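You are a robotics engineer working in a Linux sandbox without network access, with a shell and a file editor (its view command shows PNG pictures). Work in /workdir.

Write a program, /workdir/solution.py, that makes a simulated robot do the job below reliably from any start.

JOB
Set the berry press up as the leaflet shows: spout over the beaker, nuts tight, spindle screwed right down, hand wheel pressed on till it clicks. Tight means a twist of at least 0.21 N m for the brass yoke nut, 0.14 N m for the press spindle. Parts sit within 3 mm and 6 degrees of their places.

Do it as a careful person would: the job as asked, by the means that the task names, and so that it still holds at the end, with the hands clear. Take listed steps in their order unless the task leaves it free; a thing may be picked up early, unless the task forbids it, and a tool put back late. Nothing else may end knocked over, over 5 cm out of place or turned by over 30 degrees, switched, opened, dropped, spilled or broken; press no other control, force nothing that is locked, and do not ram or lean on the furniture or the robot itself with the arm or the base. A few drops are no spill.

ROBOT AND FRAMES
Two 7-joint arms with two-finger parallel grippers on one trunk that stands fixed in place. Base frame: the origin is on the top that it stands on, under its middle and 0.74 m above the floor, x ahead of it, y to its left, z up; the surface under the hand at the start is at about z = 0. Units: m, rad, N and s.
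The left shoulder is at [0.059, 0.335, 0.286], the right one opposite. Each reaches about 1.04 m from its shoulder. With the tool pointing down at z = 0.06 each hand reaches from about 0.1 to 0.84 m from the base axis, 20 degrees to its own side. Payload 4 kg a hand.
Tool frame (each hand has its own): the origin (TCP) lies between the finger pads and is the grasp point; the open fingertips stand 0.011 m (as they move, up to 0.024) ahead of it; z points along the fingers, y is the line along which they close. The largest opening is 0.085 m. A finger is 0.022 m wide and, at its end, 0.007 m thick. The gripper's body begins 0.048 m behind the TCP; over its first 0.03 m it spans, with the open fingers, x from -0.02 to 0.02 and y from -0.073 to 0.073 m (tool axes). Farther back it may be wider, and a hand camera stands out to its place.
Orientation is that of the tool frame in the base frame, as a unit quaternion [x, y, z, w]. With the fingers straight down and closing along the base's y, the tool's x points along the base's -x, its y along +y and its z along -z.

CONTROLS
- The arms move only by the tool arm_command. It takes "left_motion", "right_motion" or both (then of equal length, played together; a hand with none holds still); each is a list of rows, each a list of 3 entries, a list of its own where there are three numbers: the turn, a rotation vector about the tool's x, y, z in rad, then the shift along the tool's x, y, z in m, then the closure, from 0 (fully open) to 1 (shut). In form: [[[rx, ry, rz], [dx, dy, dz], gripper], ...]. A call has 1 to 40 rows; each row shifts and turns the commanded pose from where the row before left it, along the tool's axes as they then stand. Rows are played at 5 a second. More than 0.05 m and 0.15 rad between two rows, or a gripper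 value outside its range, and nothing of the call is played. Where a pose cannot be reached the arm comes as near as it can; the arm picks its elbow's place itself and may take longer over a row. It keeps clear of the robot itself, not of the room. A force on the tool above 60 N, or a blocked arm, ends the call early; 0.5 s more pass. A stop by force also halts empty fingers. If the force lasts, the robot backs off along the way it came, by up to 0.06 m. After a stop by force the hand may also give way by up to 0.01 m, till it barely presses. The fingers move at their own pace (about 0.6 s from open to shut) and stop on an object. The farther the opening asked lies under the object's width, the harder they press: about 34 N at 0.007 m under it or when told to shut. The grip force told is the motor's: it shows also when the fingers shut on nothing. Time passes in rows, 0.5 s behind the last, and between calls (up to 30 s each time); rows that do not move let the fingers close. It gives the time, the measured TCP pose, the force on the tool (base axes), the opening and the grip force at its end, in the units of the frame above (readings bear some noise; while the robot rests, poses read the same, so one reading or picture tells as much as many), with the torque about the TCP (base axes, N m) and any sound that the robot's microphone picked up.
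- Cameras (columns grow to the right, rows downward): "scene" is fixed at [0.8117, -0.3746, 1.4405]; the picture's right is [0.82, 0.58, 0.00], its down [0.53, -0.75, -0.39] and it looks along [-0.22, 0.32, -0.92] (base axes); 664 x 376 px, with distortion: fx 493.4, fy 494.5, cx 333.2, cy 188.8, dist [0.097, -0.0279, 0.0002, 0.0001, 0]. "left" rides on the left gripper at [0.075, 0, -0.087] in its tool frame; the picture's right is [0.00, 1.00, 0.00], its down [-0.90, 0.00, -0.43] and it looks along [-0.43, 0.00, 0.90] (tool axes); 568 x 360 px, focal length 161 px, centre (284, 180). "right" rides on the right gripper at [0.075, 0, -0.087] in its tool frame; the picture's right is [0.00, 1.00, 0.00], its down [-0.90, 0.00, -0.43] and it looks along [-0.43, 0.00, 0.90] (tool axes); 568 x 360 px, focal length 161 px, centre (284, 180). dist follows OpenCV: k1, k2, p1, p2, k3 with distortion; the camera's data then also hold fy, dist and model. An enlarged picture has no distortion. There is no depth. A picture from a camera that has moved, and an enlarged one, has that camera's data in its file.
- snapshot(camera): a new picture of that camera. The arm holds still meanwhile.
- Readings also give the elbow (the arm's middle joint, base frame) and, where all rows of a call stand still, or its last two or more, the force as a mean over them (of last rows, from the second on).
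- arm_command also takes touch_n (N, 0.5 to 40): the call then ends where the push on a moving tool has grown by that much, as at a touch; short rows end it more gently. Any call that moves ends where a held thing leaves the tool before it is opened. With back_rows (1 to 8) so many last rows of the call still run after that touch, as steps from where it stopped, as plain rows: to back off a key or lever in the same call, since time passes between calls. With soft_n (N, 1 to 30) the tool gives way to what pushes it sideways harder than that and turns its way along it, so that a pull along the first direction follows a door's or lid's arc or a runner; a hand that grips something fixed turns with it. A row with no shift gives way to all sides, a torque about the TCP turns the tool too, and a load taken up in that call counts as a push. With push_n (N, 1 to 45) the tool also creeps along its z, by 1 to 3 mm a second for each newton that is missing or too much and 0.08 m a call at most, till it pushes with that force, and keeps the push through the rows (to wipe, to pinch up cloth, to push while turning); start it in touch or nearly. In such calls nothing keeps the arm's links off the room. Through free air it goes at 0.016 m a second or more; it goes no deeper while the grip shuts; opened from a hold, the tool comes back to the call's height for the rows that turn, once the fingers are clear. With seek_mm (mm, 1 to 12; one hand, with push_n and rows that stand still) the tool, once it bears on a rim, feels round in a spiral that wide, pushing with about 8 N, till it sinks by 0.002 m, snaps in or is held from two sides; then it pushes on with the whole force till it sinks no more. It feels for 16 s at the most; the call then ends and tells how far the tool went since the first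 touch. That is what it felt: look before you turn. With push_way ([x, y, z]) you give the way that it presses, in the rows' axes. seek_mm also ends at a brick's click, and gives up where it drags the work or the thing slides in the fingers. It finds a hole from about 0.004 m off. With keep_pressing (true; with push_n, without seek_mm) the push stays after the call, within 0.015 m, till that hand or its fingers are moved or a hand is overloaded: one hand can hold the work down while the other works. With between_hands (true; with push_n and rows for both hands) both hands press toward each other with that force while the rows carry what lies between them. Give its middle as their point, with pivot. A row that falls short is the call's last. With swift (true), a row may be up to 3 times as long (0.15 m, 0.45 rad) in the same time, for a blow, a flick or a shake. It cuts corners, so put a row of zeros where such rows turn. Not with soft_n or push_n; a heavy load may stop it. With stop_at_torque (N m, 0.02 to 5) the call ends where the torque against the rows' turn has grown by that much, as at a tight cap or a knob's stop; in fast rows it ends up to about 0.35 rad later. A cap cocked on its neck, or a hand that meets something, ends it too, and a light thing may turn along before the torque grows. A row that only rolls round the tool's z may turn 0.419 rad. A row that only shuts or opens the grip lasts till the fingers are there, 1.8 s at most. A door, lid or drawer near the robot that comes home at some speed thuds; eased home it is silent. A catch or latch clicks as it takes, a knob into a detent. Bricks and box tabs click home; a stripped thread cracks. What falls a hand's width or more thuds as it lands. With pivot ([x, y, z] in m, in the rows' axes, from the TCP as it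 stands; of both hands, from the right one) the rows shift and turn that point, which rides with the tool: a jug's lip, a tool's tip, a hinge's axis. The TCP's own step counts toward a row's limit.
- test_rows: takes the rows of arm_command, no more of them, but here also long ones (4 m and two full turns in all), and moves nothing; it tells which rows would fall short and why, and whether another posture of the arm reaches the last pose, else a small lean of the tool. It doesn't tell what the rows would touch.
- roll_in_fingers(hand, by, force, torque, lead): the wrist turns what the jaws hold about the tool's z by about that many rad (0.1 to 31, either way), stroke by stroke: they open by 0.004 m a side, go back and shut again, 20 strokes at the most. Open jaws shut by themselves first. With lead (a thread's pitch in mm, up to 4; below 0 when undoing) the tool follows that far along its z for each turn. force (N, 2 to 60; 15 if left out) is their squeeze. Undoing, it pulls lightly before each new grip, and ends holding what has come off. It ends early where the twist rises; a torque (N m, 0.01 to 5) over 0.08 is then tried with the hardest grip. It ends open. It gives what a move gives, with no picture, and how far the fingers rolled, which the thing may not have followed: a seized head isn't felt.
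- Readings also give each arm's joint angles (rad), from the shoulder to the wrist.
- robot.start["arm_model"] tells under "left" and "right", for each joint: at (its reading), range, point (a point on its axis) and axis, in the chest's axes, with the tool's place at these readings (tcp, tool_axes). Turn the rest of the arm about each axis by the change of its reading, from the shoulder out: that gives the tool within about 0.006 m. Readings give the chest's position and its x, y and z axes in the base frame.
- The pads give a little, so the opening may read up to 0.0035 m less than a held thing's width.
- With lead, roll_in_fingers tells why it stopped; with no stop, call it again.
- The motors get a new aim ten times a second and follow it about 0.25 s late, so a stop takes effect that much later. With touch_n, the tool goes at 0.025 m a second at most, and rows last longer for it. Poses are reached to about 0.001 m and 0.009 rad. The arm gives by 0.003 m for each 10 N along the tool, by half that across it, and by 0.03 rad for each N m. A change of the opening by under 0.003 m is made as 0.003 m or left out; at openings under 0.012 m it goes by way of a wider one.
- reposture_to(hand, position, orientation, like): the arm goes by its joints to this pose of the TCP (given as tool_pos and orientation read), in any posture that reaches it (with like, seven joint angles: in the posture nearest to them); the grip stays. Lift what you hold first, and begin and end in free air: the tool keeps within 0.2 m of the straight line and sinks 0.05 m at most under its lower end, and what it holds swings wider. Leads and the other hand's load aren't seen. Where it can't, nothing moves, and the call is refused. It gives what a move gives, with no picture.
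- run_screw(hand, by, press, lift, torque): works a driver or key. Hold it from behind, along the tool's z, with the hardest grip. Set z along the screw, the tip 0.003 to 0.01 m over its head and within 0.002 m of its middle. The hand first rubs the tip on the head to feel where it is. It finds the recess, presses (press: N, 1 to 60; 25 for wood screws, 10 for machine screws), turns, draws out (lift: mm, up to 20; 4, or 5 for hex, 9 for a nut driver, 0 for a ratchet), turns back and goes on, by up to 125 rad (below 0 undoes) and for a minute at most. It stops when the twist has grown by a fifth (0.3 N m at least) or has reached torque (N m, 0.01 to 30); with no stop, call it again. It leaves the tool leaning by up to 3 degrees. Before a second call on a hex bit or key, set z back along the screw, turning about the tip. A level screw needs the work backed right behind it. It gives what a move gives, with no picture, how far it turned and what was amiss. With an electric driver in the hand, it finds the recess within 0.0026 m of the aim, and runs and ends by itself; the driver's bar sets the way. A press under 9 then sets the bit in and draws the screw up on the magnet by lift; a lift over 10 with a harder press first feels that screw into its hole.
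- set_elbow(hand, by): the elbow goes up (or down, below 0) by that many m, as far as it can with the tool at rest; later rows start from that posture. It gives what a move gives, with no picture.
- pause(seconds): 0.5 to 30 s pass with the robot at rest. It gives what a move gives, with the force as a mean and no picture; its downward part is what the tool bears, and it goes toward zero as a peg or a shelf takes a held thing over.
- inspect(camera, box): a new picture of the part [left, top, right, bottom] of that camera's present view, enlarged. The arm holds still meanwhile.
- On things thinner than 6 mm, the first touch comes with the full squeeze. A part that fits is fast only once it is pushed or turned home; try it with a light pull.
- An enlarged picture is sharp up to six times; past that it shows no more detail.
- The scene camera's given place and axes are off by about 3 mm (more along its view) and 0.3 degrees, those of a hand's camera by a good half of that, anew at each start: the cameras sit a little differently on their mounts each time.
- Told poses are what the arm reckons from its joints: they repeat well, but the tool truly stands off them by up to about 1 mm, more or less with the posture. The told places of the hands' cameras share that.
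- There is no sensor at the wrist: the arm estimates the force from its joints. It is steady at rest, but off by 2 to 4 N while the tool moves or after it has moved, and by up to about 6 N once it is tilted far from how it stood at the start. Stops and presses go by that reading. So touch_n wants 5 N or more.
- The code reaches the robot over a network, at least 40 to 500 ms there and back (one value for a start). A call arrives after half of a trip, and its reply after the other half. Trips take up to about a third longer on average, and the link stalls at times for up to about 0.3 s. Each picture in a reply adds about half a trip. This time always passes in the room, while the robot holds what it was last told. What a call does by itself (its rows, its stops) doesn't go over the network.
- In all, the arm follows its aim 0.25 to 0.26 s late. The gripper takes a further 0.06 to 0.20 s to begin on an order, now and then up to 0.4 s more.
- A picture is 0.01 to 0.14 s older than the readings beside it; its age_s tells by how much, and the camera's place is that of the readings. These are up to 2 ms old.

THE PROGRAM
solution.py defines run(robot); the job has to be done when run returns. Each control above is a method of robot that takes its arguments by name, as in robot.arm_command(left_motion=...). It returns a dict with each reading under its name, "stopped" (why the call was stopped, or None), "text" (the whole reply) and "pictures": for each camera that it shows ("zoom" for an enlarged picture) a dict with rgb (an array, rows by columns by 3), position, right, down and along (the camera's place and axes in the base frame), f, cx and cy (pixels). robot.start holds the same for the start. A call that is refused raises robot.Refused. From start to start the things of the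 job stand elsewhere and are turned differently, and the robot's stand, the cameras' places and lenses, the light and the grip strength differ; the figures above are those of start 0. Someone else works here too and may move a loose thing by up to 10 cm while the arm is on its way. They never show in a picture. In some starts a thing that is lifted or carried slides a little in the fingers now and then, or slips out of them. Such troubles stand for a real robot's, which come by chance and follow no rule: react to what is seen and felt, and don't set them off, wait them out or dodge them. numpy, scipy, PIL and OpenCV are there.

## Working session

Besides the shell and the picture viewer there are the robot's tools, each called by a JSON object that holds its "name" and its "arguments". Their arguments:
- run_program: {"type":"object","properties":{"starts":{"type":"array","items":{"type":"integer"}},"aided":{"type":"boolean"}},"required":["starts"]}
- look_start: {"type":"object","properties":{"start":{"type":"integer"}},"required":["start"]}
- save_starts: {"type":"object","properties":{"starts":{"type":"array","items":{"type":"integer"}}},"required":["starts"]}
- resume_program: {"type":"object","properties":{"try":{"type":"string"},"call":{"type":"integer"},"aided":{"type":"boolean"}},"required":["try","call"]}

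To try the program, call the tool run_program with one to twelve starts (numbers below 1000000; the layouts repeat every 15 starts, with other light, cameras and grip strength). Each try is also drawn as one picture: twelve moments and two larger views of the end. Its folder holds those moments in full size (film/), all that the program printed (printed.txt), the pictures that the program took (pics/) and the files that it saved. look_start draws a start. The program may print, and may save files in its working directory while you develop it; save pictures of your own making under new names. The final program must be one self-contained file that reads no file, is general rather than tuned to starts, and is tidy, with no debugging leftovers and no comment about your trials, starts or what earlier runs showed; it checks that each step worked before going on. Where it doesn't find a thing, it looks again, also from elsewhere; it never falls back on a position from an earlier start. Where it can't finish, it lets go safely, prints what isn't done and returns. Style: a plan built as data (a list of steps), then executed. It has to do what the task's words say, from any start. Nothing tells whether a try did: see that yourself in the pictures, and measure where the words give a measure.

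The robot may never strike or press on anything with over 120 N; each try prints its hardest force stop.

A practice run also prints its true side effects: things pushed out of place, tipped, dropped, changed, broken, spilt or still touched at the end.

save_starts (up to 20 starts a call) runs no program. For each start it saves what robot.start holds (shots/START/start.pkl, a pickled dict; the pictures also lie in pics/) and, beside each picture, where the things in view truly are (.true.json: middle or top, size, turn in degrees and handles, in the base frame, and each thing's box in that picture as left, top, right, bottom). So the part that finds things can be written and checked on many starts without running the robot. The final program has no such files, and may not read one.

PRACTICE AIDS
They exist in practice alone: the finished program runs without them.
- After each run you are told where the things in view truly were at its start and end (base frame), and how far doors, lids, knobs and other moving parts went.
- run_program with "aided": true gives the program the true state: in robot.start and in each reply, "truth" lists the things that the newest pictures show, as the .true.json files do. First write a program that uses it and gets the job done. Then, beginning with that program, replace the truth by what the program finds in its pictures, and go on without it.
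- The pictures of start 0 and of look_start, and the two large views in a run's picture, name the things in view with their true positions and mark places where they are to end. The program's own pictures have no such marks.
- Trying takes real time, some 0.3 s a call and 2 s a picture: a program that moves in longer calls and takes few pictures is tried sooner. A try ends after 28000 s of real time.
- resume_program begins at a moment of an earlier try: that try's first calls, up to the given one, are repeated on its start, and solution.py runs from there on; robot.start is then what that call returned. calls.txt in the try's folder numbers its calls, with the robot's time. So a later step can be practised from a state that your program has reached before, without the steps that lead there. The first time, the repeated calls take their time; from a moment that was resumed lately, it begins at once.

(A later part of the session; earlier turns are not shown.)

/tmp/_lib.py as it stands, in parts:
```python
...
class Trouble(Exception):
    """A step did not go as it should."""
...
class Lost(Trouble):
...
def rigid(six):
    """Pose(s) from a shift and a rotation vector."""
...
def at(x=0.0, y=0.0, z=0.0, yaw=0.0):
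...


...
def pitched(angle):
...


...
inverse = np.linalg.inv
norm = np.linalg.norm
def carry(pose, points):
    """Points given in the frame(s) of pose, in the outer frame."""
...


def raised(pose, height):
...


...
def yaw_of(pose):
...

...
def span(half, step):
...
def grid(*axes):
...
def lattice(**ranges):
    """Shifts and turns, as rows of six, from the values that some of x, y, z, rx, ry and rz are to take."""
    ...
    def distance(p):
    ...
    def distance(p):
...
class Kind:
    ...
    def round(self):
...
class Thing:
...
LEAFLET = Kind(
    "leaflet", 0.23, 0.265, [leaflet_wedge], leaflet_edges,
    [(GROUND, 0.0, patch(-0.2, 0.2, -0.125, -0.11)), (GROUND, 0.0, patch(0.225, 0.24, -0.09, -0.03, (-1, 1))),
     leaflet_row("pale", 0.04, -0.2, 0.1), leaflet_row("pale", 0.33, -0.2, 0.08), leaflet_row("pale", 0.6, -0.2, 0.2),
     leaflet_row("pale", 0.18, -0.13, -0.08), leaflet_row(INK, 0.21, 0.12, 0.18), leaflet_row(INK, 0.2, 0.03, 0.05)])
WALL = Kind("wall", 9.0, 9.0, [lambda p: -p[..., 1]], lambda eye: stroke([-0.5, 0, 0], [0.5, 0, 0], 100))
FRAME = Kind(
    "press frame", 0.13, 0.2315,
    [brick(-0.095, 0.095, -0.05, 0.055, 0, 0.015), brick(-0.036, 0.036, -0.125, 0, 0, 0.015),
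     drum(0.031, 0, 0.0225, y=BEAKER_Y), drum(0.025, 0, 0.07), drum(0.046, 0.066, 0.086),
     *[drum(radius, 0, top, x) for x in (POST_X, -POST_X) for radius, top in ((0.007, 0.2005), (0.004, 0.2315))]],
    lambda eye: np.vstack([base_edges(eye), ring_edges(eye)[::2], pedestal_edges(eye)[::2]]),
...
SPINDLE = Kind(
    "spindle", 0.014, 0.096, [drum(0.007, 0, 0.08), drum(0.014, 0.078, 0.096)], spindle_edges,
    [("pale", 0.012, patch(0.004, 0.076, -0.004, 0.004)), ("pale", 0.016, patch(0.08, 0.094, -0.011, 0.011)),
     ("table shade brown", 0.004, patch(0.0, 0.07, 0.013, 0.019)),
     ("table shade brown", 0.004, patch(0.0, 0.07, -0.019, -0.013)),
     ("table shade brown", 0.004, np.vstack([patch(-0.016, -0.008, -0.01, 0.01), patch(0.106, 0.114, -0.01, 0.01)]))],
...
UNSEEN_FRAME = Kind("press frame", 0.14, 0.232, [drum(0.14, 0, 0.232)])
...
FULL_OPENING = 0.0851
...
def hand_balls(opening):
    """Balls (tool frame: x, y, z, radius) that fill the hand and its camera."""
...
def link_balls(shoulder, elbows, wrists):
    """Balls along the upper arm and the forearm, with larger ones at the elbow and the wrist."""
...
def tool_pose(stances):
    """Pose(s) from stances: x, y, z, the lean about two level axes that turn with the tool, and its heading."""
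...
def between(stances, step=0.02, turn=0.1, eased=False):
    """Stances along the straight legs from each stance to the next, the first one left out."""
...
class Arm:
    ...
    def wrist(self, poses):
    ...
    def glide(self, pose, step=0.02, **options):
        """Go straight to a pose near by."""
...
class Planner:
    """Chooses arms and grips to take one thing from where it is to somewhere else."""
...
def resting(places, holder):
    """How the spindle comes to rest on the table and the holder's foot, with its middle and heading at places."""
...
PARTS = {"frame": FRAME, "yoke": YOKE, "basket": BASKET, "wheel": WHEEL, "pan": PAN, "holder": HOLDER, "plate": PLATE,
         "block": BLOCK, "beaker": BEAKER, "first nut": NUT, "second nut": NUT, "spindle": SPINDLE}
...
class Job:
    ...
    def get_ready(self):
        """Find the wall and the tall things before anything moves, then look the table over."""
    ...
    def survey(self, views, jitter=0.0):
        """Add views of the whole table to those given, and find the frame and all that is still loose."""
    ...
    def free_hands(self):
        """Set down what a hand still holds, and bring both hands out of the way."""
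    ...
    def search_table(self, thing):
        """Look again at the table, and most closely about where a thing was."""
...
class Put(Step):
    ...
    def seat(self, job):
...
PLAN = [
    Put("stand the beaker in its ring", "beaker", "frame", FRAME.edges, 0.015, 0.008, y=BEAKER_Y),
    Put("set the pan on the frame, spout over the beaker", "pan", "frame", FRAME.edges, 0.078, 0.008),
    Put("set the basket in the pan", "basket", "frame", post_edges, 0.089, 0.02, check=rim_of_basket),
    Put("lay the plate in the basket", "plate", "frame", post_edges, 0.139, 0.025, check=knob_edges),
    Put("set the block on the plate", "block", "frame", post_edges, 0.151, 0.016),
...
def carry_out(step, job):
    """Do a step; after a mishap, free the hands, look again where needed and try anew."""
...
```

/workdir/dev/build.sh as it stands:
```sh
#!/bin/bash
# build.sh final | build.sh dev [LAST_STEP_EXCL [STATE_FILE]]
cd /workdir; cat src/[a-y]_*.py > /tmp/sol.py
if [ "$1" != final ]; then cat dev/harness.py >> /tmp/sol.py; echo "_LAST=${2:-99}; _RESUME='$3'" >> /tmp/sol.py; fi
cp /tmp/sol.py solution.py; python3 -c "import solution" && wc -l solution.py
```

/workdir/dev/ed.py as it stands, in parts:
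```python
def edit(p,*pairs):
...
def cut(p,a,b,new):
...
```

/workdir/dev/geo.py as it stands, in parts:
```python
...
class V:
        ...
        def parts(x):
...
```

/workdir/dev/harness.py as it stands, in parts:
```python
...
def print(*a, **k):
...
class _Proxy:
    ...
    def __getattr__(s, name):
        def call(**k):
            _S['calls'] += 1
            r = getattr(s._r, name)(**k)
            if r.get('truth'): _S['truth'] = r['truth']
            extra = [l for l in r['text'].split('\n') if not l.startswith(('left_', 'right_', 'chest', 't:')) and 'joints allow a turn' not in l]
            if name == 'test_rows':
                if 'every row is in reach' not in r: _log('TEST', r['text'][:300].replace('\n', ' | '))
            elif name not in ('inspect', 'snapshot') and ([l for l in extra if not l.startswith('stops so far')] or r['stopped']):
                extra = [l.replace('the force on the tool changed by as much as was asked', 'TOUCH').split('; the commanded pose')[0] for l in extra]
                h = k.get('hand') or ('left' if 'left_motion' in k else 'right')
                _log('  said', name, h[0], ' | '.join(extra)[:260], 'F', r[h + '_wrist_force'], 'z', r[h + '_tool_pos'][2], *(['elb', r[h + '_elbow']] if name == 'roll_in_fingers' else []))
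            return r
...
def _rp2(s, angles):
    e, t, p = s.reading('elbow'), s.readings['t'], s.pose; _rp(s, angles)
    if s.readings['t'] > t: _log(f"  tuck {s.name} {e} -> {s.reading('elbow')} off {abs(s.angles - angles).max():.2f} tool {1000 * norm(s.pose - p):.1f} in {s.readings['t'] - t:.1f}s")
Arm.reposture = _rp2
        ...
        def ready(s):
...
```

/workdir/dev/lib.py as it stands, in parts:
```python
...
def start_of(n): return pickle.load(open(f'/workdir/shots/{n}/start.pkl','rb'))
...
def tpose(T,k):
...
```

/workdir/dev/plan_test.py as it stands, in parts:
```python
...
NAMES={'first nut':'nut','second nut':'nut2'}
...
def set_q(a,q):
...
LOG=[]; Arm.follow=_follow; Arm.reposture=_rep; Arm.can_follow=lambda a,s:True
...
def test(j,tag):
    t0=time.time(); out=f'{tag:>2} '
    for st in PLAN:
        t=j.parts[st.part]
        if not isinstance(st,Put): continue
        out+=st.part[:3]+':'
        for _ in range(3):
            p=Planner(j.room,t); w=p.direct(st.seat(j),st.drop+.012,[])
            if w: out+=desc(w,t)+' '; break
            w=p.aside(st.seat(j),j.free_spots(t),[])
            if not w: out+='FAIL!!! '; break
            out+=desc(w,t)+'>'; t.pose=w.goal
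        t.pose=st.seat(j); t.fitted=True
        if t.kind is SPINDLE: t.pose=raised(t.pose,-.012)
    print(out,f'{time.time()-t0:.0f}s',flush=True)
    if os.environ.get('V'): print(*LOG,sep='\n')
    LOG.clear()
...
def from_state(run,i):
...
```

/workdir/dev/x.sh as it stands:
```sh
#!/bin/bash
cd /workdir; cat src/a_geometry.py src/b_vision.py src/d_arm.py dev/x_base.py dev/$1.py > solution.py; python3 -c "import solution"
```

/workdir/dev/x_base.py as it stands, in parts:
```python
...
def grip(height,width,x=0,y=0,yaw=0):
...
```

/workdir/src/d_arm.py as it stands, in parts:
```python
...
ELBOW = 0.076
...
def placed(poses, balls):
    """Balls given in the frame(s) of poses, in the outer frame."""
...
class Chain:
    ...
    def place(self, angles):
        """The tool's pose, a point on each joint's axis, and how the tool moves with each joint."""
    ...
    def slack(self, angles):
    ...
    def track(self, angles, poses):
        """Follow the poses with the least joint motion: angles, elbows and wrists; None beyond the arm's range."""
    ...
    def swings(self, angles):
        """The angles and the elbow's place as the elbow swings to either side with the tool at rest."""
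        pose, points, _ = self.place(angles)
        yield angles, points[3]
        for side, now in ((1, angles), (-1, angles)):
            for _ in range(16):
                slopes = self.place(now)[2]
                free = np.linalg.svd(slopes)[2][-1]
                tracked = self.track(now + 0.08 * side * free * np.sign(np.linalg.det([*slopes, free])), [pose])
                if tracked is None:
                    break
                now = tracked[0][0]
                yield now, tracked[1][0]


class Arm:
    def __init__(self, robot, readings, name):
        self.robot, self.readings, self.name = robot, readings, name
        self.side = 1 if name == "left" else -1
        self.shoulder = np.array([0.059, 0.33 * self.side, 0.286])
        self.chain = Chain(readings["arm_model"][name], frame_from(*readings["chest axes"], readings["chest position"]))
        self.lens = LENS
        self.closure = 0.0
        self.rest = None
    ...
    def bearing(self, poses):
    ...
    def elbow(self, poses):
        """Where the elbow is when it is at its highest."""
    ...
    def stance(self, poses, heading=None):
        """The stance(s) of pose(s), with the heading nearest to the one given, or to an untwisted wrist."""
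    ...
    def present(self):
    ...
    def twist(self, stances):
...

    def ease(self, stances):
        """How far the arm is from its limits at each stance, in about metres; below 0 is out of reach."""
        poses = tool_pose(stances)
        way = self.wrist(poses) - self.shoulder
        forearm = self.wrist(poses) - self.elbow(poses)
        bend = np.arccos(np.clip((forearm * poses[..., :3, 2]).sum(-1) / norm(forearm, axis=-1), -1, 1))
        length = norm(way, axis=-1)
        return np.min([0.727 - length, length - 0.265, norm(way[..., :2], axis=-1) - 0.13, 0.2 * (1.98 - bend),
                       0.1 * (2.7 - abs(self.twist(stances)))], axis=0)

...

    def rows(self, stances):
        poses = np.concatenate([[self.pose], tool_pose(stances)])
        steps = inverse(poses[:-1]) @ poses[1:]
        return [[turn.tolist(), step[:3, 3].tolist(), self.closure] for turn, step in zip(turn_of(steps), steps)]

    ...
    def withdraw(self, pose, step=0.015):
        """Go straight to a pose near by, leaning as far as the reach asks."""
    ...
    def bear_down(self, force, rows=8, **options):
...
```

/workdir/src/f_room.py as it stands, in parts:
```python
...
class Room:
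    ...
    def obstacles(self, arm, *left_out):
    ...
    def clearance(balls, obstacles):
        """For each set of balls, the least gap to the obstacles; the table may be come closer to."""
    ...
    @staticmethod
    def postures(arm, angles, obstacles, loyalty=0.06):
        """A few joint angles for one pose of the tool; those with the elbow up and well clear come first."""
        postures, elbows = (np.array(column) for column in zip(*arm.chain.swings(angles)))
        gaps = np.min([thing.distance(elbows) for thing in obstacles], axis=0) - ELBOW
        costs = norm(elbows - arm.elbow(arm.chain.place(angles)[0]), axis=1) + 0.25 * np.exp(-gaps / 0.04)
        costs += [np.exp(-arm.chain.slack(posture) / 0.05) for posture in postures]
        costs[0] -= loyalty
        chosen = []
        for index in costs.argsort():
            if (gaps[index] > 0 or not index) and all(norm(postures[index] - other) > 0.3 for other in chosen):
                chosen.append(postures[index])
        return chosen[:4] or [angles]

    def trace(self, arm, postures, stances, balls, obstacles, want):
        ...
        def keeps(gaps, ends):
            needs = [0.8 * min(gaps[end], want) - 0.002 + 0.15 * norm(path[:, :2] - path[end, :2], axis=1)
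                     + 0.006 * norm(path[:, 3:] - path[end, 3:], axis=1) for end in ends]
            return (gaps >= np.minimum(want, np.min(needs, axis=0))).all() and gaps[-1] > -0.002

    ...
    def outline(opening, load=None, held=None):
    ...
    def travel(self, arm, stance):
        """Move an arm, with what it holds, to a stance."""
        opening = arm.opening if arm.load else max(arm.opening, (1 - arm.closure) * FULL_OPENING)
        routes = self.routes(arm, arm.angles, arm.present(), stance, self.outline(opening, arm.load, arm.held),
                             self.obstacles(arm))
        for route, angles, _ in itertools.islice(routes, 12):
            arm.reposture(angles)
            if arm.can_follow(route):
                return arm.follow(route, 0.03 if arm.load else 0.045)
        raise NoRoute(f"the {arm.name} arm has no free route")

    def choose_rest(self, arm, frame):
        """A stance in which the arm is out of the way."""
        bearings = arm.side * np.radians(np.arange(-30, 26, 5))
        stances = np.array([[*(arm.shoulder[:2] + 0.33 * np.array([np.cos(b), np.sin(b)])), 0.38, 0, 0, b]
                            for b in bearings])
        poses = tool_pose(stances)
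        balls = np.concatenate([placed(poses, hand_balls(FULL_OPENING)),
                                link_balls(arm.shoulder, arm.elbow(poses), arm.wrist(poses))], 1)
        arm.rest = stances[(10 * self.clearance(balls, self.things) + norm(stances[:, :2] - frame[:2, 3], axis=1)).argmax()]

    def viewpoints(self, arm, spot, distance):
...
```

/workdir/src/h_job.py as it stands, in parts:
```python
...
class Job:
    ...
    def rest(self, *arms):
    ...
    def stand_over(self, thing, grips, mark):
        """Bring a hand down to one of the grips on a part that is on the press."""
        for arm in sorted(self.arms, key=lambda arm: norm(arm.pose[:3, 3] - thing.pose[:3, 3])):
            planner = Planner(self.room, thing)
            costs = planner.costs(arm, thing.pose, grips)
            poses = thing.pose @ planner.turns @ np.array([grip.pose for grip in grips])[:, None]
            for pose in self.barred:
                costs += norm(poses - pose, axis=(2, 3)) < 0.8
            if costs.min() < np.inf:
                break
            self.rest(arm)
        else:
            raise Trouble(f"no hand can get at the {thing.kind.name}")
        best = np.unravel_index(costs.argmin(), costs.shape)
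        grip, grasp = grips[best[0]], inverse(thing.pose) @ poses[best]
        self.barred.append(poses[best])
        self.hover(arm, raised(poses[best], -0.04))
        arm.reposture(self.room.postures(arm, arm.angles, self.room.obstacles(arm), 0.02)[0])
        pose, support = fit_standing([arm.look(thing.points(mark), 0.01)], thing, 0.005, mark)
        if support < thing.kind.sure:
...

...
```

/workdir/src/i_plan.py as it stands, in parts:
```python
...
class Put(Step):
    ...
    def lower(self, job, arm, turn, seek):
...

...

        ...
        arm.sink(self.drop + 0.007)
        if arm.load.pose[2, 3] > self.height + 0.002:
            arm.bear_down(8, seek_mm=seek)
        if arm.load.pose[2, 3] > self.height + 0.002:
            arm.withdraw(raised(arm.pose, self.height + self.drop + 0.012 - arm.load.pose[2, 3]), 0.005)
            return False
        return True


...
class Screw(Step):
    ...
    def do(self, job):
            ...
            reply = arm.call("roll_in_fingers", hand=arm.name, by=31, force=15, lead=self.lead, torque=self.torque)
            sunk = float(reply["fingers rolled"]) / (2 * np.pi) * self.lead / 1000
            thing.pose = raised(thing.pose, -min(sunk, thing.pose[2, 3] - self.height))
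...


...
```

```bash
cd /workdir && cat dev/ed.py && cat > /tmp/e.py <<'E'
exec(open('/workdir/dev/ed.py').read())
edit('src/d_arm.py',
('''        """The angles and the elbow's place as the elbow swings to either side with the tool at rest."""
        pose, points, _ = self.place(angles)
        yield angles, points[3]
''','''        """The angles as the elbow swings to either side with the tool at rest."""
        pose = self.place(angles)[0]
        yield angles
'''),
('''                yield now, tracked[1][0]
''','''                yield now

    def rolled(self, angles):
        """The angles once the tool has rolled clockwise as far as the wrist lets it."""
        for _ in range(40):
            tracked = self.track(angles, [self.place(angles)[0] @ at(yaw=0.2)])
            if tracked is None:
                break
            angles = tracked[0][0]
        return angles
'''))
edit('src/f_room.py',
('''    def postures(arm, angles, obstacles, loyalty=0.06):
        """A few joint angles for one pose of the tool; those with the elbow up and well clear come first."""
        postures, elbows = (np.array(column) for column in zip(*arm.chain.swings(angles)))
        gaps = np.min([thing.distance(elbows) for thing in obstacles], axis=0) - ELBOW
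        costs = norm(elbows - arm.elbow(arm.chain.place(angles)[0]), axis=1) + 0.25 * np.exp(-gaps / 0.04)
        costs += [np.exp(-arm.chain.slack(posture) / 0.05) for posture in postures]
        costs[0] -= loyalty
''','''    def postures(arm, angles, obstacles, rolling=False):
        """A few joint angles for one pose of the tool; those that keep the elbow up and well clear come first."""
        chain = arm.chain
        postures = list(chain.swings(angles))
        stages = [postures, map(chain.rolled, postures)] if rolling else [postures]
        elbows = np.array([[chain.place(posture)[1][3] for posture in stage] for stage in stages])
        gaps = np.min([thing.distance(elbows) for thing in obstacles], axis=(0, 1)) - ELBOW
        costs = norm(elbows - arm.elbow(chain.place(angles)[0]), axis=2).max(0) + 0.25 * np.exp(-gaps / 0.04)
        costs += [np.exp(-chain.slack(posture) / 0.05) for posture in postures]
        costs[0] -= 0.02 if rolling else 0.06
'''),
('''            needs = [0.8 * min(gaps[end], want) - 0.002 + 0.15 * norm(path[:, :2] - path[end, :2], axis=1)
                     + 0.006 * norm(path[:, 3:] - path[end, 3:], axis=1) for end in ends]
''','''            needs = [min(gaps[end], 0.8 * gaps[end], 0.8 * want) - 0.002
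                     + 0.15 * norm(path[:, :2] - path[end, :2], axis=1)
                     + 0.006 * norm(path[:, 3:] - path[end, 3:], axis=1) for end in ends]
'''),
('''        routes = self.routes(arm, arm.angles, arm.present(), stance, self.outline(opening, arm.load, arm.held),
                             self.obstacles(arm))
''','''        balls, obstacles = self.outline(opening, arm.load, arm.held), self.obstacles(arm)
        if self.clearance(placed(arm.pose, balls), obstacles) < 0:
            arm.withdraw(raised(arm.pose, 0.04), 0.008)
        routes = self.routes(arm, arm.angles, arm.present(), stance, balls, obstacles)
'''))
edit('src/h_job.py',("self.room.obstacles(arm), 0.02)[0])","self.room.obstacles(arm), rolling=True)[0])"))
edit('src/i_plan.py',('''        if arm.load.pose[2, 3] > self.height + 0.002:
            arm.bear_down(8, seek_mm=seek)
        if arm.load.pose[2, 3] > self.height + 0.002:
            arm.withdraw(raised(arm.pose, self.height + self.drop + 0.012 - arm.load.pose[2, 3]), 0.005)
            return False
        return True
''','''        for feel in ({}, {"seek_mm": seek}):
            if arm.load.pose[2, 3] > self.height + 0.002:
                arm.bear_down(8, **feel)
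        if arm.load.pose[2, 3] > self.height + 0.002:
            arm.withdraw(raised(arm.pose, self.height + self.drop + 0.012 - arm.load.pose[2, 3]), 0.005)
            return False
        return True
'''))
E
python3 /tmp/e.py && cat > /tmp/t73.py <<'E'
exec(open('/workdir/dev/plan_test.py').read())
import time
j=from_state('028_start73',7); a=j.arms[0]
q=np.array([-0.24,0.59,-1.17,1.62,0.57,1.3,3.07]); print('end',a.chain.place(q)[1][3],a.chain.limits[6])
P=a.chain.place(q)[0]
q0=a.chain.track(np.r_[q[:6],3.0],[P@at(yaw=-t) for t in np.arange(.1,3.3,.1)])[0][-1]; print('start',q0,a.chain.place(q0)[1][3],'rolled',a.chain.rolled(q0),a.chain.place(a.chain.rolled(q0))[1][3])
t=time.time()
for p in j.room.postures(a,q0,j.room.obstacles(a),True): print(p,a.chain.place(p)[1][3],a.chain.place(a.chain.rolled(p))[1][3])
print(time.time()-t, j.wall.pose[:2,3])
E
python3 /tmp/t73.py
```

```text
def edit(p,*pairs):
    s=open(p).read()
    for a,b in pairs:
        assert s.count(a)==1,(p,a,s.count(a))
        s=s.replace(a,b)
    open(p,'w').write(s)
def cut(p,a,b,new):
    s=open(p).read(); i=s.index(a); j=s.index(b,i) if b else len(s); open(p,'w').write(s[:i]+new+s[j:])
end [0.2806 0.3932 0.6388] [-3.0543  3.0543]
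start [ 0.1992  0.3589 -0.3943  1.6347  0.1532  1.1637  0.2621] [0.2039 0.3067 0.6807] rolled [-0.222   0.5652 -1.121   1.6206  0.5363  1.2821  2.9015] [0.2733 0.387  0.6443]
[ 0.721   0.3311  0.3212  1.6545 -0.1089  1.1594  0.518 ] [0.168  0.2425 0.6832] [0.1919 0.2879 0.6833]
[ 0.8915  0.3509  0.5599  1.6607 -0.197   1.1723  0.607 ] [0.1578 0.2187 0.6799] [0.179  0.2648 0.6843]
[ 0.5451  0.3264  0.0821  1.6478 -0.0246  1.1541  0.4342] [0.1786 0.2641 0.6843] [0.2066 0.3109 0.68  ]
[ 0.3693  0.3355 -0.1567  1.6411  0.0611  1.1553  0.3505] [0.1903 0.2851 0.6836] [0.232  0.3445 0.6698]
0.12447857856750488 [0.4829 0.438 ]
```

```bash
cd /workdir && cat > dev/ready.py <<'E'
# ready.py N.. : start -> rest -> survey moves with the real perception of the first pictures; least true gaps on the way
exec(open('/workdir/dev/plan_test.py').read())
def true_things(n):
    tj=[f for f in glob.glob(f'/workdir/shots/{n}/**/*.true.json',recursive=True)]
    import json; L=None
    for f in tj:
        d=json.load(open(f)); d=d if isinstance(d,list) else d.get('things',d)
        for t in d:
            if 'leaflet' in t['name']: L=at(*t['centre'][:2],0,np.radians(t['yaw']))
    T=truth_of(n%15); L=tpose(T,'leaflet') if L is None else L
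    wy=round(yaw_of(L)/(np.pi/4))*np.pi/4; wall=at(yaw=wy)@at(y={0:.445,4:.445,2:.80,1:.60,3:.60}[abs(round(wy/np.pi*4))])
    return [Thing(LEAFLET,L),Thing(WALL,wall),Thing(FRAME,tpose(T,'frame'))]
for n in map(int,sys.argv[1:]):
    class R: start=start_of(n); Refused=KeyError
    j=Job(R); TT=true_things(n); G=[]
    def fol(a,stances,*_,**k):
        P=tool_pose(between([a.present(),*stances])); t=a.chain.track(a.angles,P); set_q(a,t[0][-1])
        G.append([j.room.clearance(placed(P,hand_balls(.085)),TT).min(),j.room.clearance(link_balls(a.shoulder,*t[1:]),TT).min()])
    Arm.follow=fol; Arm.look=lambda a,*_:None; j.find_parts=lambda s:None
    Arm.call=lambda a,c,**k:R.start; Arm.set_fingers=lambda *a,**k:None
    _S=Survey
    class Survey(_S):
        def __init__(s,v):
            if None not in v: _S.__init__(s,v)
    try: j.get_ready(); G=np.array(G); print(n,'moves',len(G),'hand %.3f at %d links %.3f at %d'%(G[:,0].min(),G[:,0].argmin(),G[:,1].min(),G[:,1].argmin()),flush=True)
    except Trouble as e: print(n,'FAIL',e,flush=True)
    Survey=_S
E
ls shots | sort -n | tr '\n' ' '; head -c 600 shots/74/pics/*scene*.true.json; time python3 dev/ready.py 74 29
```

```text
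0 1 2 3 4 5 6 7 8 9 10 11 12 13 14 15 16 17 18 19 20 21 22 23 24 25 26 27 28 29 58 59 60 61 62 63 64 65 66 67 68 69 70 71 72 73 74 75 76 77 78 79 80 81 82 83 84 85 86 87 94 99 {"time_s": 0.0, "things": [{"name": "berry press frame", "centre": [0.49, 0.015, 0.116], "size": [0.19, 0.18, 0.231], "yaw": 180.0, "tilt": 0, "foot_top_z": [0.0, 0.231], "box": [298, 86, 381, 202]}, {"name": "juice beaker", "centre": [0.628, 0.083, 0.028], "size": [0.05, 0.05, 0.055], "yaw": 177.0, "tilt": 0, "foot_top_z": [0.0, 0.055], "box": [332, 205, 354, 234]}, {"name": "juice pan", "centre": [0.866, -0.005, 0.016], "size": [0.112, 0.139, 0.031], "yaw": -80.0, "tilt": 0, "foot_top_z": [0.0, 0.031], "box": [225, 258, 280, 321]}, {"name": "currant basket", "centre": [0.302, 0.104, 0.038], 74 moves 12 hand -0.003 at 1 links 0.013 at 1
29 moves 11 hand 0.039 at 1 links 0.043 at 1
real	0m10.853s
user	0m10.998s
sys	0m0.160s
```

```bash
cd /workdir && (OMP_NUM_THREADS=1 python3 dev/ready.py $(seq 0 29) > /tmp/r1.txt 2>&1 & OMP_NUM_THREADS=1 python3 dev/ready.py $(seq 58 87) 94 99 > /tmp/r2.txt 2>&1; wait); cat /tmp/r1.txt /tmp/r2.txt | awk '$2=="FAIL" || $5<0.03 || $9<0.03'; cat /tmp/r1.txt /tmp/r2.txt | wc -l; dev/build.sh dev
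```

```text
70 FAIL the left arm has no free route
74 moves 12 hand -0.003 at 1 links 0.013 at 1
83 moves 11 hand 0.024 at 1 links 0.043 at 7
62
2186 solution.py
```

```bash
cd /workdir && V=1 python3 /tmp/t74.py 70; cat > /tmp/t70.py <<'E'
import sys; sys.argv=['x']
s=open('/workdir/dev/ready.py').read().replace("map(int,sys.argv[1:])","[70]").replace("print(n,'FAIL',e,flush=True)","import traceback; traceback.print_exc(); print(LOG,G,[(a.present(),a.angles,a.rest) for a in j.arms])")
exec(s)
E
python3 /tmp/t70.py; head -30 runs/028_start70/log.txt | cut -c1-200
```

```text
70 leaflet [0.463 0.292] 1.432394487827058 true [0.462 0.296] wall [0.4599 0.419 ] 1.7188733853924696
left [ 0.4174  0.1931  0.2881 -0.      0.     -3.1376] rest [0.389 0.33  0.38  0.    0.    0.   ] [('robot', 0.05, 0.05), ('leaflet', 0.05, 0.05), ('wall', 0.05, -0.018), ('press frame', 0.05, 0.05), ('arm', 0.05, 0.05)] [0.1632 0.3521 0.6931]
right [ 0.4258 -0.173   0.3482 -0.002  -0.      3.1416] rest [ 0.3581 -0.4695  0.38    0.      0.     -0.4363] [('robot', 0.05, 0.05), ('leaflet', 0.05, 0.05), ('wall', 0.05, 0.05), ('press frame', 0.05, 0.05), ('arm', 0.05, 0.05)] [ 0.1742 -0.3589  0.6901]
[('tuck', 'right', array([ 0.1738, -0.3586,  0.6899]), array([ 0.1396, -0.2975,  0.6977]), np.float64(8.5)), ('tuck', 'left', array([0.164 , 0.3523, 0.693 ]), array([0.1356, 0.2886, 0.6977]), np.float64(8.5)), ('tuck', 'left', array([0.1902, 0.1668, 0.6512]), array([0.2135, 0.2564, 0.6706]), np.float64(11.8))] [[np.float64(0.05), np.float64(0.05)], [np.float64(0.03849999999999999), np.float64(0.04746576259583914)], [np.float64(0.05), np.float64(0.05)], [np.float64(0.05), np.float64(0.05)], [np.float64(0.05), np.float64(0.05)]] [(array([ 0.6936,  0.126 ,  0.3087,  0.    , -0.2618, -0.3491]), array([ 0.3554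,  0.6992,  0.1246,  0.8724, -0.1039,  1.3131,  0.0921]), array([0.389, 0.33 , 0.38 , 0.   , 0.   , 0.   ])), (array([ 0.3581, -0.4695,  0.38  , -0.    , -0.    , -0.4363]), array([ 0.1202,  0.0245,  0.5847,  1.6036, -0.0134,  1.5176,  0.0287]), array([ 0.3581, -0.4695,  0.38  ,  0.    ,  0.    , -0.4363]))]
[  1    8.0]   tuck right [ 0.1742 -0.3589  0.6901] -> [ 0.1411 -0.3008  0.6979] off 0.05 tool 4.1 in 8.0s
[  4   22.1]   tuck left [0.1632 0.3521 0.6931] -> [0.137  0.2911 0.698 ] off 0.05 tool 6.3 in 7.6s
[ 33   63.3]   fit1 follow_frame press frame s=0.66 moved [-0.   0.2  0. ] 0.1deg err [ 0.9  1.8 -0.2] yaw 0.2 tilt 0.0/0
[ 33   63.3]   fit2 find_parts juice pan s=0.71 moved [ 1.2 -1.5  0.9] 5.0deg err [0.7 0.9 0.4] yaw 1.5 tilt 0.0/0
[ 33   63.3] survey 3 wall [0.4594 0.433 ] 0.3
[ 33   63.3]      frame [0.5123 0.0117] err [ 0.9  1.8 -0.2] yaw 0.2 tilt 0.0/0
[ 33   63.3]      yoke [0.22  0.111] err [ 1.  2. -0.] yaw 0.9 tilt 0.0/0
[ 33   63.3]      basket [ 0.62  -0.204] err [ 2.   1.  -0.5] tilt 0.0/0
[ 33   63.3]      wheel [0.924 0.044] err [-1.   1.  -0.5] tilt 0.0/0
[ 33   63.3]      pan [ 0.2082 -0.0205] err [ 0.7  0.9 -0.5] yaw 1.5 tilt 0.0/0
[ 33   63.3]      holder [0.712 0.113] 
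[ 33   63.3]      plate [ 0.776 -0.164] err [2. 3. 0.] tilt 0.0/0
[ 33   63.3]      block [0.532 0.135] err [2.  2.  0.2] tilt 0.0/0
[ 33   63.3]      beaker [ 0.348 -0.14 ] err [-1.   0.  -0.5] tilt 0.0/0
[ 33   63.3]      first nut [ 0.372 -0.052] err [ 1.   2.  -0.5] tilt 0.0/0
[ 33   63.3]      second nut [ 0.484 -0.163] err [-1.   0.  -0.5] tilt 0.0/0
[ 33   63.3]      spindle [0.6701 0.0166] err [-1.8  1.4  0.7] tilt 77.6/78
[ 33   63.3] STEP 0 stand the beaker in its ring (real 128)
[ 33   63.3] take beaker left cost 0.07 grasp [ 0.348  -0.14    0.0493 -0.     -0.     -1.0472] goal [ 0.5188 -0.0761  0.0643 -0.     -0.     -1.2352]
[ 36   87.3]   fit4 locate beaker s=0.99 moved [ 1.5  0.6 -0.4] 0.0deg err [ 0.5  0.6 -0.9] tilt 0.0/0
[ 38   89.5]   fit5 locate beaker s=0.96 moved [-0.2  0.1 -0.2] 0.0deg err [ 0.3  0.7 -1.1] tilt 0.0/0
[ 44  100.5]   held 0.0501 F [ 0.5 -0.5 -2.3]
[ 45  102.6]   tuck left [0.1469 0.0541 0.5918] -> [0.211  0.0968 0.6021] off 0.01 tool 7.6 in 2.1s
[ 48  106.7]   fit6 peek press frame s=0.93 moved [ 0.2 -0.9 -0.6] 0.4deg err [ 0.9  0.8 -0.9] yaw -0.2 tilt 0.0/0
[ 49  106.7]   fit7 load beaker ok=True 0.92 open 0.0501 off [-0.4 -0.  -0. ] [ 0.2 -0.1  0. ] err [ 0.   0.7 -0.3] tilt 0.2/0
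[ 52  111.1]   fit8 load beaker ok=True 0.94 open 0.0501 off [-0.3 -0.  -0.1] [ 0.2 -0.   0. ] err [ 0.2  0.9 -0.7] tilt 0.4/0
[ 57  118.3]   sank hit=False z 0.0142
[ 57  118.3]   let go at z 0.0142 F [-0.5 -1.4  1.5]
[ 60  122.1]   fit9 check_seat beaker s=0.99 moved [ 0.6 -0.5 -0.5] 0.0deg err [0.  0.5 0. ] tilt 0.0/0
[ 60  122.1] PRINT done: stand the beaker in its ringTraceback (most recent call last):
  File "<string>", line 25, in <module>
  File "/tmp/_lib.py", line 1617, in get_ready
    self.survey(views)
    ~~~~~~~~~~~^^^^^^^
  File "/tmp/_lib.py", line 1635, in survey
    self.rest(arm)
    ~~~~~~~~~^^^^^
  File "/tmp/_lib.py", line 1622, in rest
    self.room.travel(arm, arm.rest)
    ~~~~~~~~~~~~~~~~^^^^^^^^^^^^^^^
  File "/tmp/_lib.py", line 1334, in travel
    raise NoRoute(f"the {arm.name} arm has no free route")
NoRoute: the left arm has no free route
```

```bash
cd /workdir && cat > /tmp/e.py <<'E'
exec(open('/workdir/dev/ed.py').read())
edit('src/f_room.py',
('''        balls = np.concatenate([placed(poses, hand_balls(FULL_OPENING)),
                                link_balls(arm.shoulder, arm.elbow(poses), arm.wrist(poses))], 1)
        arm.rest = stances[(10 * self.clearance(balls, self.things) + norm(stances[:, :2] - frame[:2, 3], axis=1)).argmax()]
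''','''        gaps = self.clearance(placed(poses, hand_balls(FULL_OPENING)), self.things)
        arm.rest = stances[(10 * gaps + norm(stances[:, :2] - frame[:2, 3], axis=1)).argmax()]
'''))
E
python3 /tmp/e.py; cat > dev/mc.py <<'E'
# mc.py SEED.. : the whole plan on mock arms, with perfect sight, displaced parts and a noisy wall; reports troubles and least true gaps
exec(open('/workdir/dev/plan_test.py').read())
import traceback
W={}
def note(a,P,t):
    TT=W['fix']; g=[W['j'].room.clearance(placed(P,hand_balls(a.opening)),TT).min(),W['j'].room.clearance(link_balls(a.shoulder,*t[1:]),TT).min()]
    if min(g)<.012: W['out'].append(f"near{W['step']}:{g[0]:.3f}/{g[1]:.3f}@{sys._getframe(2).f_code.co_name}")
def fol(a,stances,*_,short=.005,**k):
    P=tool_pose(between([a.present(),*stances])); t=a.chain.track(a.angles,P)
    if t is None: raise Trouble(f'the {a.name} arm fell short')
    set_q(a,t[0][-1]); note(a,P,t)
    if a.load: a.load.pose=a.pose@a.held
def fingers(a,o,wait=True):
    a.closure=1-o/FULL_OPENING; a.readings[a.name+'_opening']=a.grip.width if (o==0 and a.grip) else o
def sink(a,d,*_,**k): a.glide(raised(a.pose,.003-d)); return True
def call(a,c,**k):
    if c=='roll_in_fingers':
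        q=a.chain.rolled(a.angles); set_q(a,q); P,pts,_=a.chain.place(q); note(a,P[None],[q,pts[3][None],pts[5][None]]); return {'stopped':'torque','fingers rolled':60}
    return W['start']
Arm.follow=fol; Arm.set_fingers=fingers; Arm.sink=sink; Arm.call=call; Arm.look=lambda a,*_:None; Arm.bear_down=lambda a,*_,**k:{'text':'snap'}
locate=lambda *a:None; measure_load=lambda *a:True; fit_standing=fit_seated=lambda v,t,*a,**k:(t.pose,1.)
Survey=lambda v:None; Job.find_parts=lambda s,v:None
def displace(j,t,rng,far):
    for _ in range(200):
        d=rng.uniform(-far,far,2)
        if norm(d)>far: continue
        c=t.pose[:3,3]; P=at(*d)@at(*c,rng.uniform(-.5,.5) if far<.11 else rng.uniform(-3.1,3.1))@at(*-c)@t.pose
        if t.kind is SPINDLE: P=resting((at(*carry(P,[[0,0,.048]])[0,:2],0,np.arctan2(P[1,2],P[0,2])))[None],t.beneath)[0]
        b=placed(P,t.kind.balls); others=[o for o in j.room.things if o is not t and not(t.kind is FRAME and o.fitted)]
        if min((o.distance(b[:,:3])-b[:,3]).min() for o in others)>.004 and norm(j.free_ground[:,:2]-P[:2,3],axis=1).min()<.1 and P[0,3]<.93: 
            S=P@inverse(t.pose)
            for o in ([o for o in j.parts.values() if o.fitted] if t.kind is FRAME else [t]): o.pose=S@o.pose
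            return
def trial(seed):
    rng=np.random.default_rng(seed); n=seed%15; t0=time.time(); W.update(out=[],step='s',start=start_of(n))
    T=truth_of(n); L=tpose(T,'leaflet'); wy=round(yaw_of(L)/(np.pi/4))*np.pi/4
    wall=at(yaw=wy)@at(y={0:.445,4:.445,2:.80,1:.60,3:.60}[abs(round(wy/np.pi*4))]); W['fix']=[Thing(LEAFLET,L),Thing(WALL,wall)]
    class R: start=W['start']; Refused=KeyError
    j=W['j']=Job(R); j.leaflet.pose=L; j.wall.pose=wall@at(y=-rng.uniform(0,.028),yaw=rng.uniform(-.015,.015))
    fr=tpose(T,'frame'); j.room.things=j.fixtures+[Thing(UNSEEN_FRAME,fr)]
    g=grid(np.arange(0.2, 0.8, 0.03), span(0.54, 0.03), [0]); d=carry(inverse(wall),g)[:,1]; j.free_ground=g[(d<-.08)&(d>-.7)]
    global print
    _p=print
    def print(*a):
        W['out'].append(f"{W['step']}:{a[0].strip()}<"+'<'.join(f.name for f in traceback.extract_tb(sys.exc_info()[2])[::-1][1:4]))
    try:
        for a in j.arms: j.room.choose_rest(a,fr)
        j.rest(); j.survey([])
        for k,K in PARTS.items():
            P=tpose(T,NAMES.get(k,k))
            if K is SPINDLE:
                t=T['spindle']; P=at(*t['centre'],np.radians(t['yaw']+90))@pitched(np.radians(min(t['tilt'],180-t['tilt'])))@at(z=-.048)@at(yaw=np.pi)
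            j.parts[k].pose=P
        j.parts['frame'].fitted=True; j.room.things=j.fixtures+list(j.parts.values())
        for i,st in enumerate(PLAN):
            W['step']=i
            if isinstance(st,Put):
                r=rng.uniform(); t=j.parts[st.part]
                if r<.4: displace(j,t,rng,.1 if r<.3 else .3)
                if r>.97: j.free_hands(); displace(j,j.parts['frame'],rng,.1)
                if r<.06: j.free_hands(); j.search_table(t)
            carry_out(st,j)
        j.free_hands()
    except Trouble as e: print('FAILED '+str(e))
    print=_p; out=[]
    for o in W['out']:
        if o not in out: out.append(o)
    print(seed,n,f'{time.time()-t0:.0f}s',*out,flush=True)
if sys.argv[0].endswith('mc.py'):
    for s in map(int,sys.argv[1:]): trial(s)
E
export OMP_NUM_THREADS=1; (python3 dev/mc.py $(seq 0 7) > /tmp/r1.txt 2>&1 & python3 dev/mc.py $(seq 8 14) > /tmp/r2.txt 2>&1; wait); cat /tmp/r1.txt /tmp/r2.txt | cut -c1-600
```

```text
0 0 25s 7:the left arm fell short<withdraw<let_go<do 11:the right arm fell short<withdraw<let_go<do 11:the left arm fell short<withdraw<let_go<do 11:FAILED 8 attempts failed<trial
1 1 7s 9:the right arm fell short<withdraw<let_go<do 9:the left arm fell short<withdraw<let_go<do 9:FAILED 8 attempts failed<trial
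2 2 10s 9:the left arm fell short<withdraw<let_go<do 9:the right arm fell short<withdraw<let_go<do near10:0.007/0.050@glide 11:the left arm fell short<withdraw<let_go<do 11:the right arm fell short<withdraw<let_go<do 11:FAILED 8 attempts failed<trial
3 3 19s 7:the left arm fell short<withdraw<let_go<do 9:the right arm fell short<withdraw<let_go<do 11:the right arm fell short<withdraw<let_go<do 11:FAILED 8 attempts failed<trial
4 4 29s 7:the right arm fell short<withdraw<let_go<do 11:the left arm fell short<withdraw<let_go<do
5 5 32s 7:the right arm fell short<withdraw<let_go<do 11:the left arm fell short<withdraw<let_go<do 11:FAILED 8 attempts failed<trial
6 6 17s 9:the left arm fell short<withdraw<let_go<do 11:the right arm fell short<withdraw<let_go<do 11:the left arm fell short<withdraw<let_go<do 11:FAILED 8 attempts failed<trial
7 7 13s 7:the left arm fell short<withdraw<let_go<do 9:the right arm fell short<withdraw<let_go<do 11:the right arm fell short<withdraw<let_go<do 11:the left arm fell short<withdraw<let_go<do
8 8 9s 11:the left arm fell short<withdraw<let_go<do 11:the right arm fell short<withdraw<let_go<do 11:FAILED 8 attempts failed<trial
9 9 27s 7:the right arm fell short<withdraw<let_go<do
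10 10 29s 7:the right arm fell short<withdraw<let_go<do 7:the left arm fell short<withdraw<let_go<do 11:the left arm fell short<withdraw<let_go<do 11:FAILED 8 attempts failed<trial
11 11 24s 9:the left arm fell short<withdraw<let_go<do 11:the left arm fell short<withdraw<let_go<do 11:FAILED 8 attempts failed<trial
12 12 6s near10:0.007/0.050@glide 11:the right arm fell short<withdraw<let_go<do
13 13 42s near8:0.011/0.050@glide 9:the left arm fell short<withdraw<let_go<do 11:the left arm fell short<withdraw<let_go<do
14 14 23s 9:the left arm fell short<withdraw<let_go<do 9:the right arm fell short<withdraw<let_go<do 11:the left arm fell short<withdraw<let_go<do 11:the right arm fell short<withdraw<let_go<do 11:FAILED 8 attempts failed<trial
```

```bash
cd /workdir && cat > /tmp/e.py <<'E'
exec(open('/workdir/dev/ed.py').read())
cut('src/d_arm.py','    def ease(self, stances):','    def rows(self','''    def reach(self, poses):
        """How far the arm is from the ends of its reach at each pose, in about metres; below 0 is beyond them."""
        way = self.wrist(poses) - self.shoulder
        forearm = self.wrist(poses) - self.elbow(poses)
        bend = np.arccos(np.clip((forearm * poses[..., :3, 2]).sum(-1) / norm(forearm, axis=-1), -1, 1))
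        length = norm(way, axis=-1)
        return np.min([0.727 - length, length - 0.265, norm(way[..., :2], axis=-1) - 0.13, 0.2 * (1.98 - bend)], axis=0)

    def ease(self, stances):
        """Like reach, with the wrist's twist counted in."""
        return np.minimum(self.reach(tool_pose(stances)), 0.1 * (2.7 - abs(self.twist(stances))))

    def within_reach(self, stance):
        """The stance, leaned about the TCP by as little as brings it into reach."""
        pose = tool_pose(stance)
        leans = np.array(sorted(span(0.35, 0.025), key=abs))
        swing = at(*stance[:3], self.bearing(pose))
        poses = swing @ rigid(lattice(ry=leans)) @ inverse(swing) @ pose
        return self.stance(poses[np.minimum(self.reach(poses), 0.004).argmax()], stance[5])

''')
edit('dev/mc.py',("note(a,P[None],[q,pts[3][None],pts[5][None]]); return","note(a,P[None],[q,pts[3][None],pts[5][None]]); set_q(a,a.chain.track(q,[P@at(yaw=-t) for t in np.linspace(.05,W['rng'].uniform(.1,3),20)])[0][-1]); return"),
("W.update(out=[],","W.update(rng=rng,out=[],"))
E
python3 /tmp/e.py; export OMP_NUM_THREADS=1; (python3 dev/mc.py $(seq 0 14) > /tmp/r1.txt 2>&1 & python3 dev/mc.py $(seq 15 29) > /tmp/r2.txt 2>&1; wait); cat /tmp/r1.txt /tmp/r2.txt | cut -c1-600
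```

```text
0 0 24s
1 1 9s
2 2 7s near10:0.007/0.050@glide
3 3 6s
4 4 7s
5 5 29s
6 6 14s
7 7 18s
8 8 21s
9 9 18s
10 10 39s
11 11 8s near10:0.011/0.050@glide
12 12 16s near10:0.011/0.050@glide
13 13 29s
14 14 18s near12:0.003/0.050@travel near12:0.009/0.050@withdraw near12:0.009/0.050@glide near12:0.010/0.050@withdraw
15 0 26s
16 1 10s
17 2 43s nears:0.050/0.004@travel near10:0.007/0.050@glide
18 3 6s
19 4 7s
20 5 19s
21 6 26s
22 7 16s
23 8 36s
24 9 7s
25 10 7s
26 11 8s
27 12 7s near10:0.007/0.050@glide
28 13 34s 5:no hand can bring the yoke to its place<do<carry_out 5:FAILED 8 attempts failed<trial
29 14 19s
```

```bash
cd /workdir && cat > dev/top.py <<'E'
def top(j,name='/tmp/m.png',extra=()):
    xs=np.arange(1.1,-.1,-.002); ys=np.arange(.7,-.7,-.002); X,Y=np.meshgrid(xs,ys,indexing='ij'); im=np.full(X.shape+(3,),235,np.uint8)
    for z,c in ((.005,170),(.03,120),(.12,60),(.22,0)):
        for t in j.room.things: im[t.distance(np.dstack([X,Y,X*0+z]))<0]=(c,c,255) if t.kind.name in extra else c
    for p in j.free_ground: cv2.circle(im,(int((.7-p[1])/.002),int((1.1-p[0])/.002)),1,(0,160,0),-1)
    for a in j.arms:
        pts=np.vstack([a.chain.place(a.angles)[1][[1,3,5]],a.pose[:3,3]]); cv2.polylines(im,[np.int32(np.c_[(.7-pts[:,1])/.002,(1.1-pts[:,0])/.002])],False,(255,0,0),2)
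    cv2.imwrite(name,im)
E
cat > /tmp/t.py <<'E'
exec(open('/workdir/dev/mc.py').read()); exec(open('/workdir/dev/top.py').read())
trial(28); j=W['j']; top(j,extra=['yoke']); t=j.parts['yoke']; print(t.pose[:3,3],np.degrees(yaw_of(t.pose)))
p=Planner(j.room,t)
for a in j.arms: print(p.costs(a,t.pose,t.kind.grips).T, p.costs(a,PLAN[5].seat(j),t.kind.grips).T)
E
python3 /tmp/t.py
```

```text
28 13 35s 5:no hand can bring the yoke to its place<do<carry_out 5:FAILED 8 attempts failed<trial
[0.1012 0.2047 0.    ] -116.38523240532292
[[inf inf inf inf inf inf inf inf inf inf inf inf inf inf inf]
 [inf inf inf inf inf inf inf inf inf inf inf inf inf inf inf]] [[0.4136 0.4242 0.4517 0.4528 0.5442 0.497  0.6763 0.5461 0.8067 0.5918 0.9206 0.6937    inf 0.9326    inf]
 [0.0738 0.0959 0.1007 0.152  0.1679 0.2396 0.2669 0.3541 0.3691 0.5172 0.4646    inf 0.6056    inf 0.8578]]
[[inf inf inf inf inf inf inf inf inf inf inf inf inf inf inf]
 [inf inf inf inf inf inf inf inf inf inf inf inf inf inf inf]] [[0.0871 0.1101 0.1134 0.1702 0.1797    inf 0.2778    inf 0.3788    inf 0.4726    inf 0.6118    inf 0.8612]
 [0.3647 0.3785 0.3997 0.4144 0.4847 0.4683    inf 0.5261    inf 0.5778    inf 0.6843    inf 0.9269    inf]]
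```

```bash
cd /workdir && python3 - <<'E'
exec(open('/workdir/dev/ed.py').read())
edit('dev/harness.py',("""in {s.readings['t'] - t:.1f}s")""","""in {s.readings['t'] - t:.1f}s", *([s.chain.place(s.chain.rolled(s.angles))[1][3]] if sys._getframe(1).f_code.co_name == 'stand_over' else []))"""))
E
dev/build.sh dev
```

```text
2187 solution.py
```

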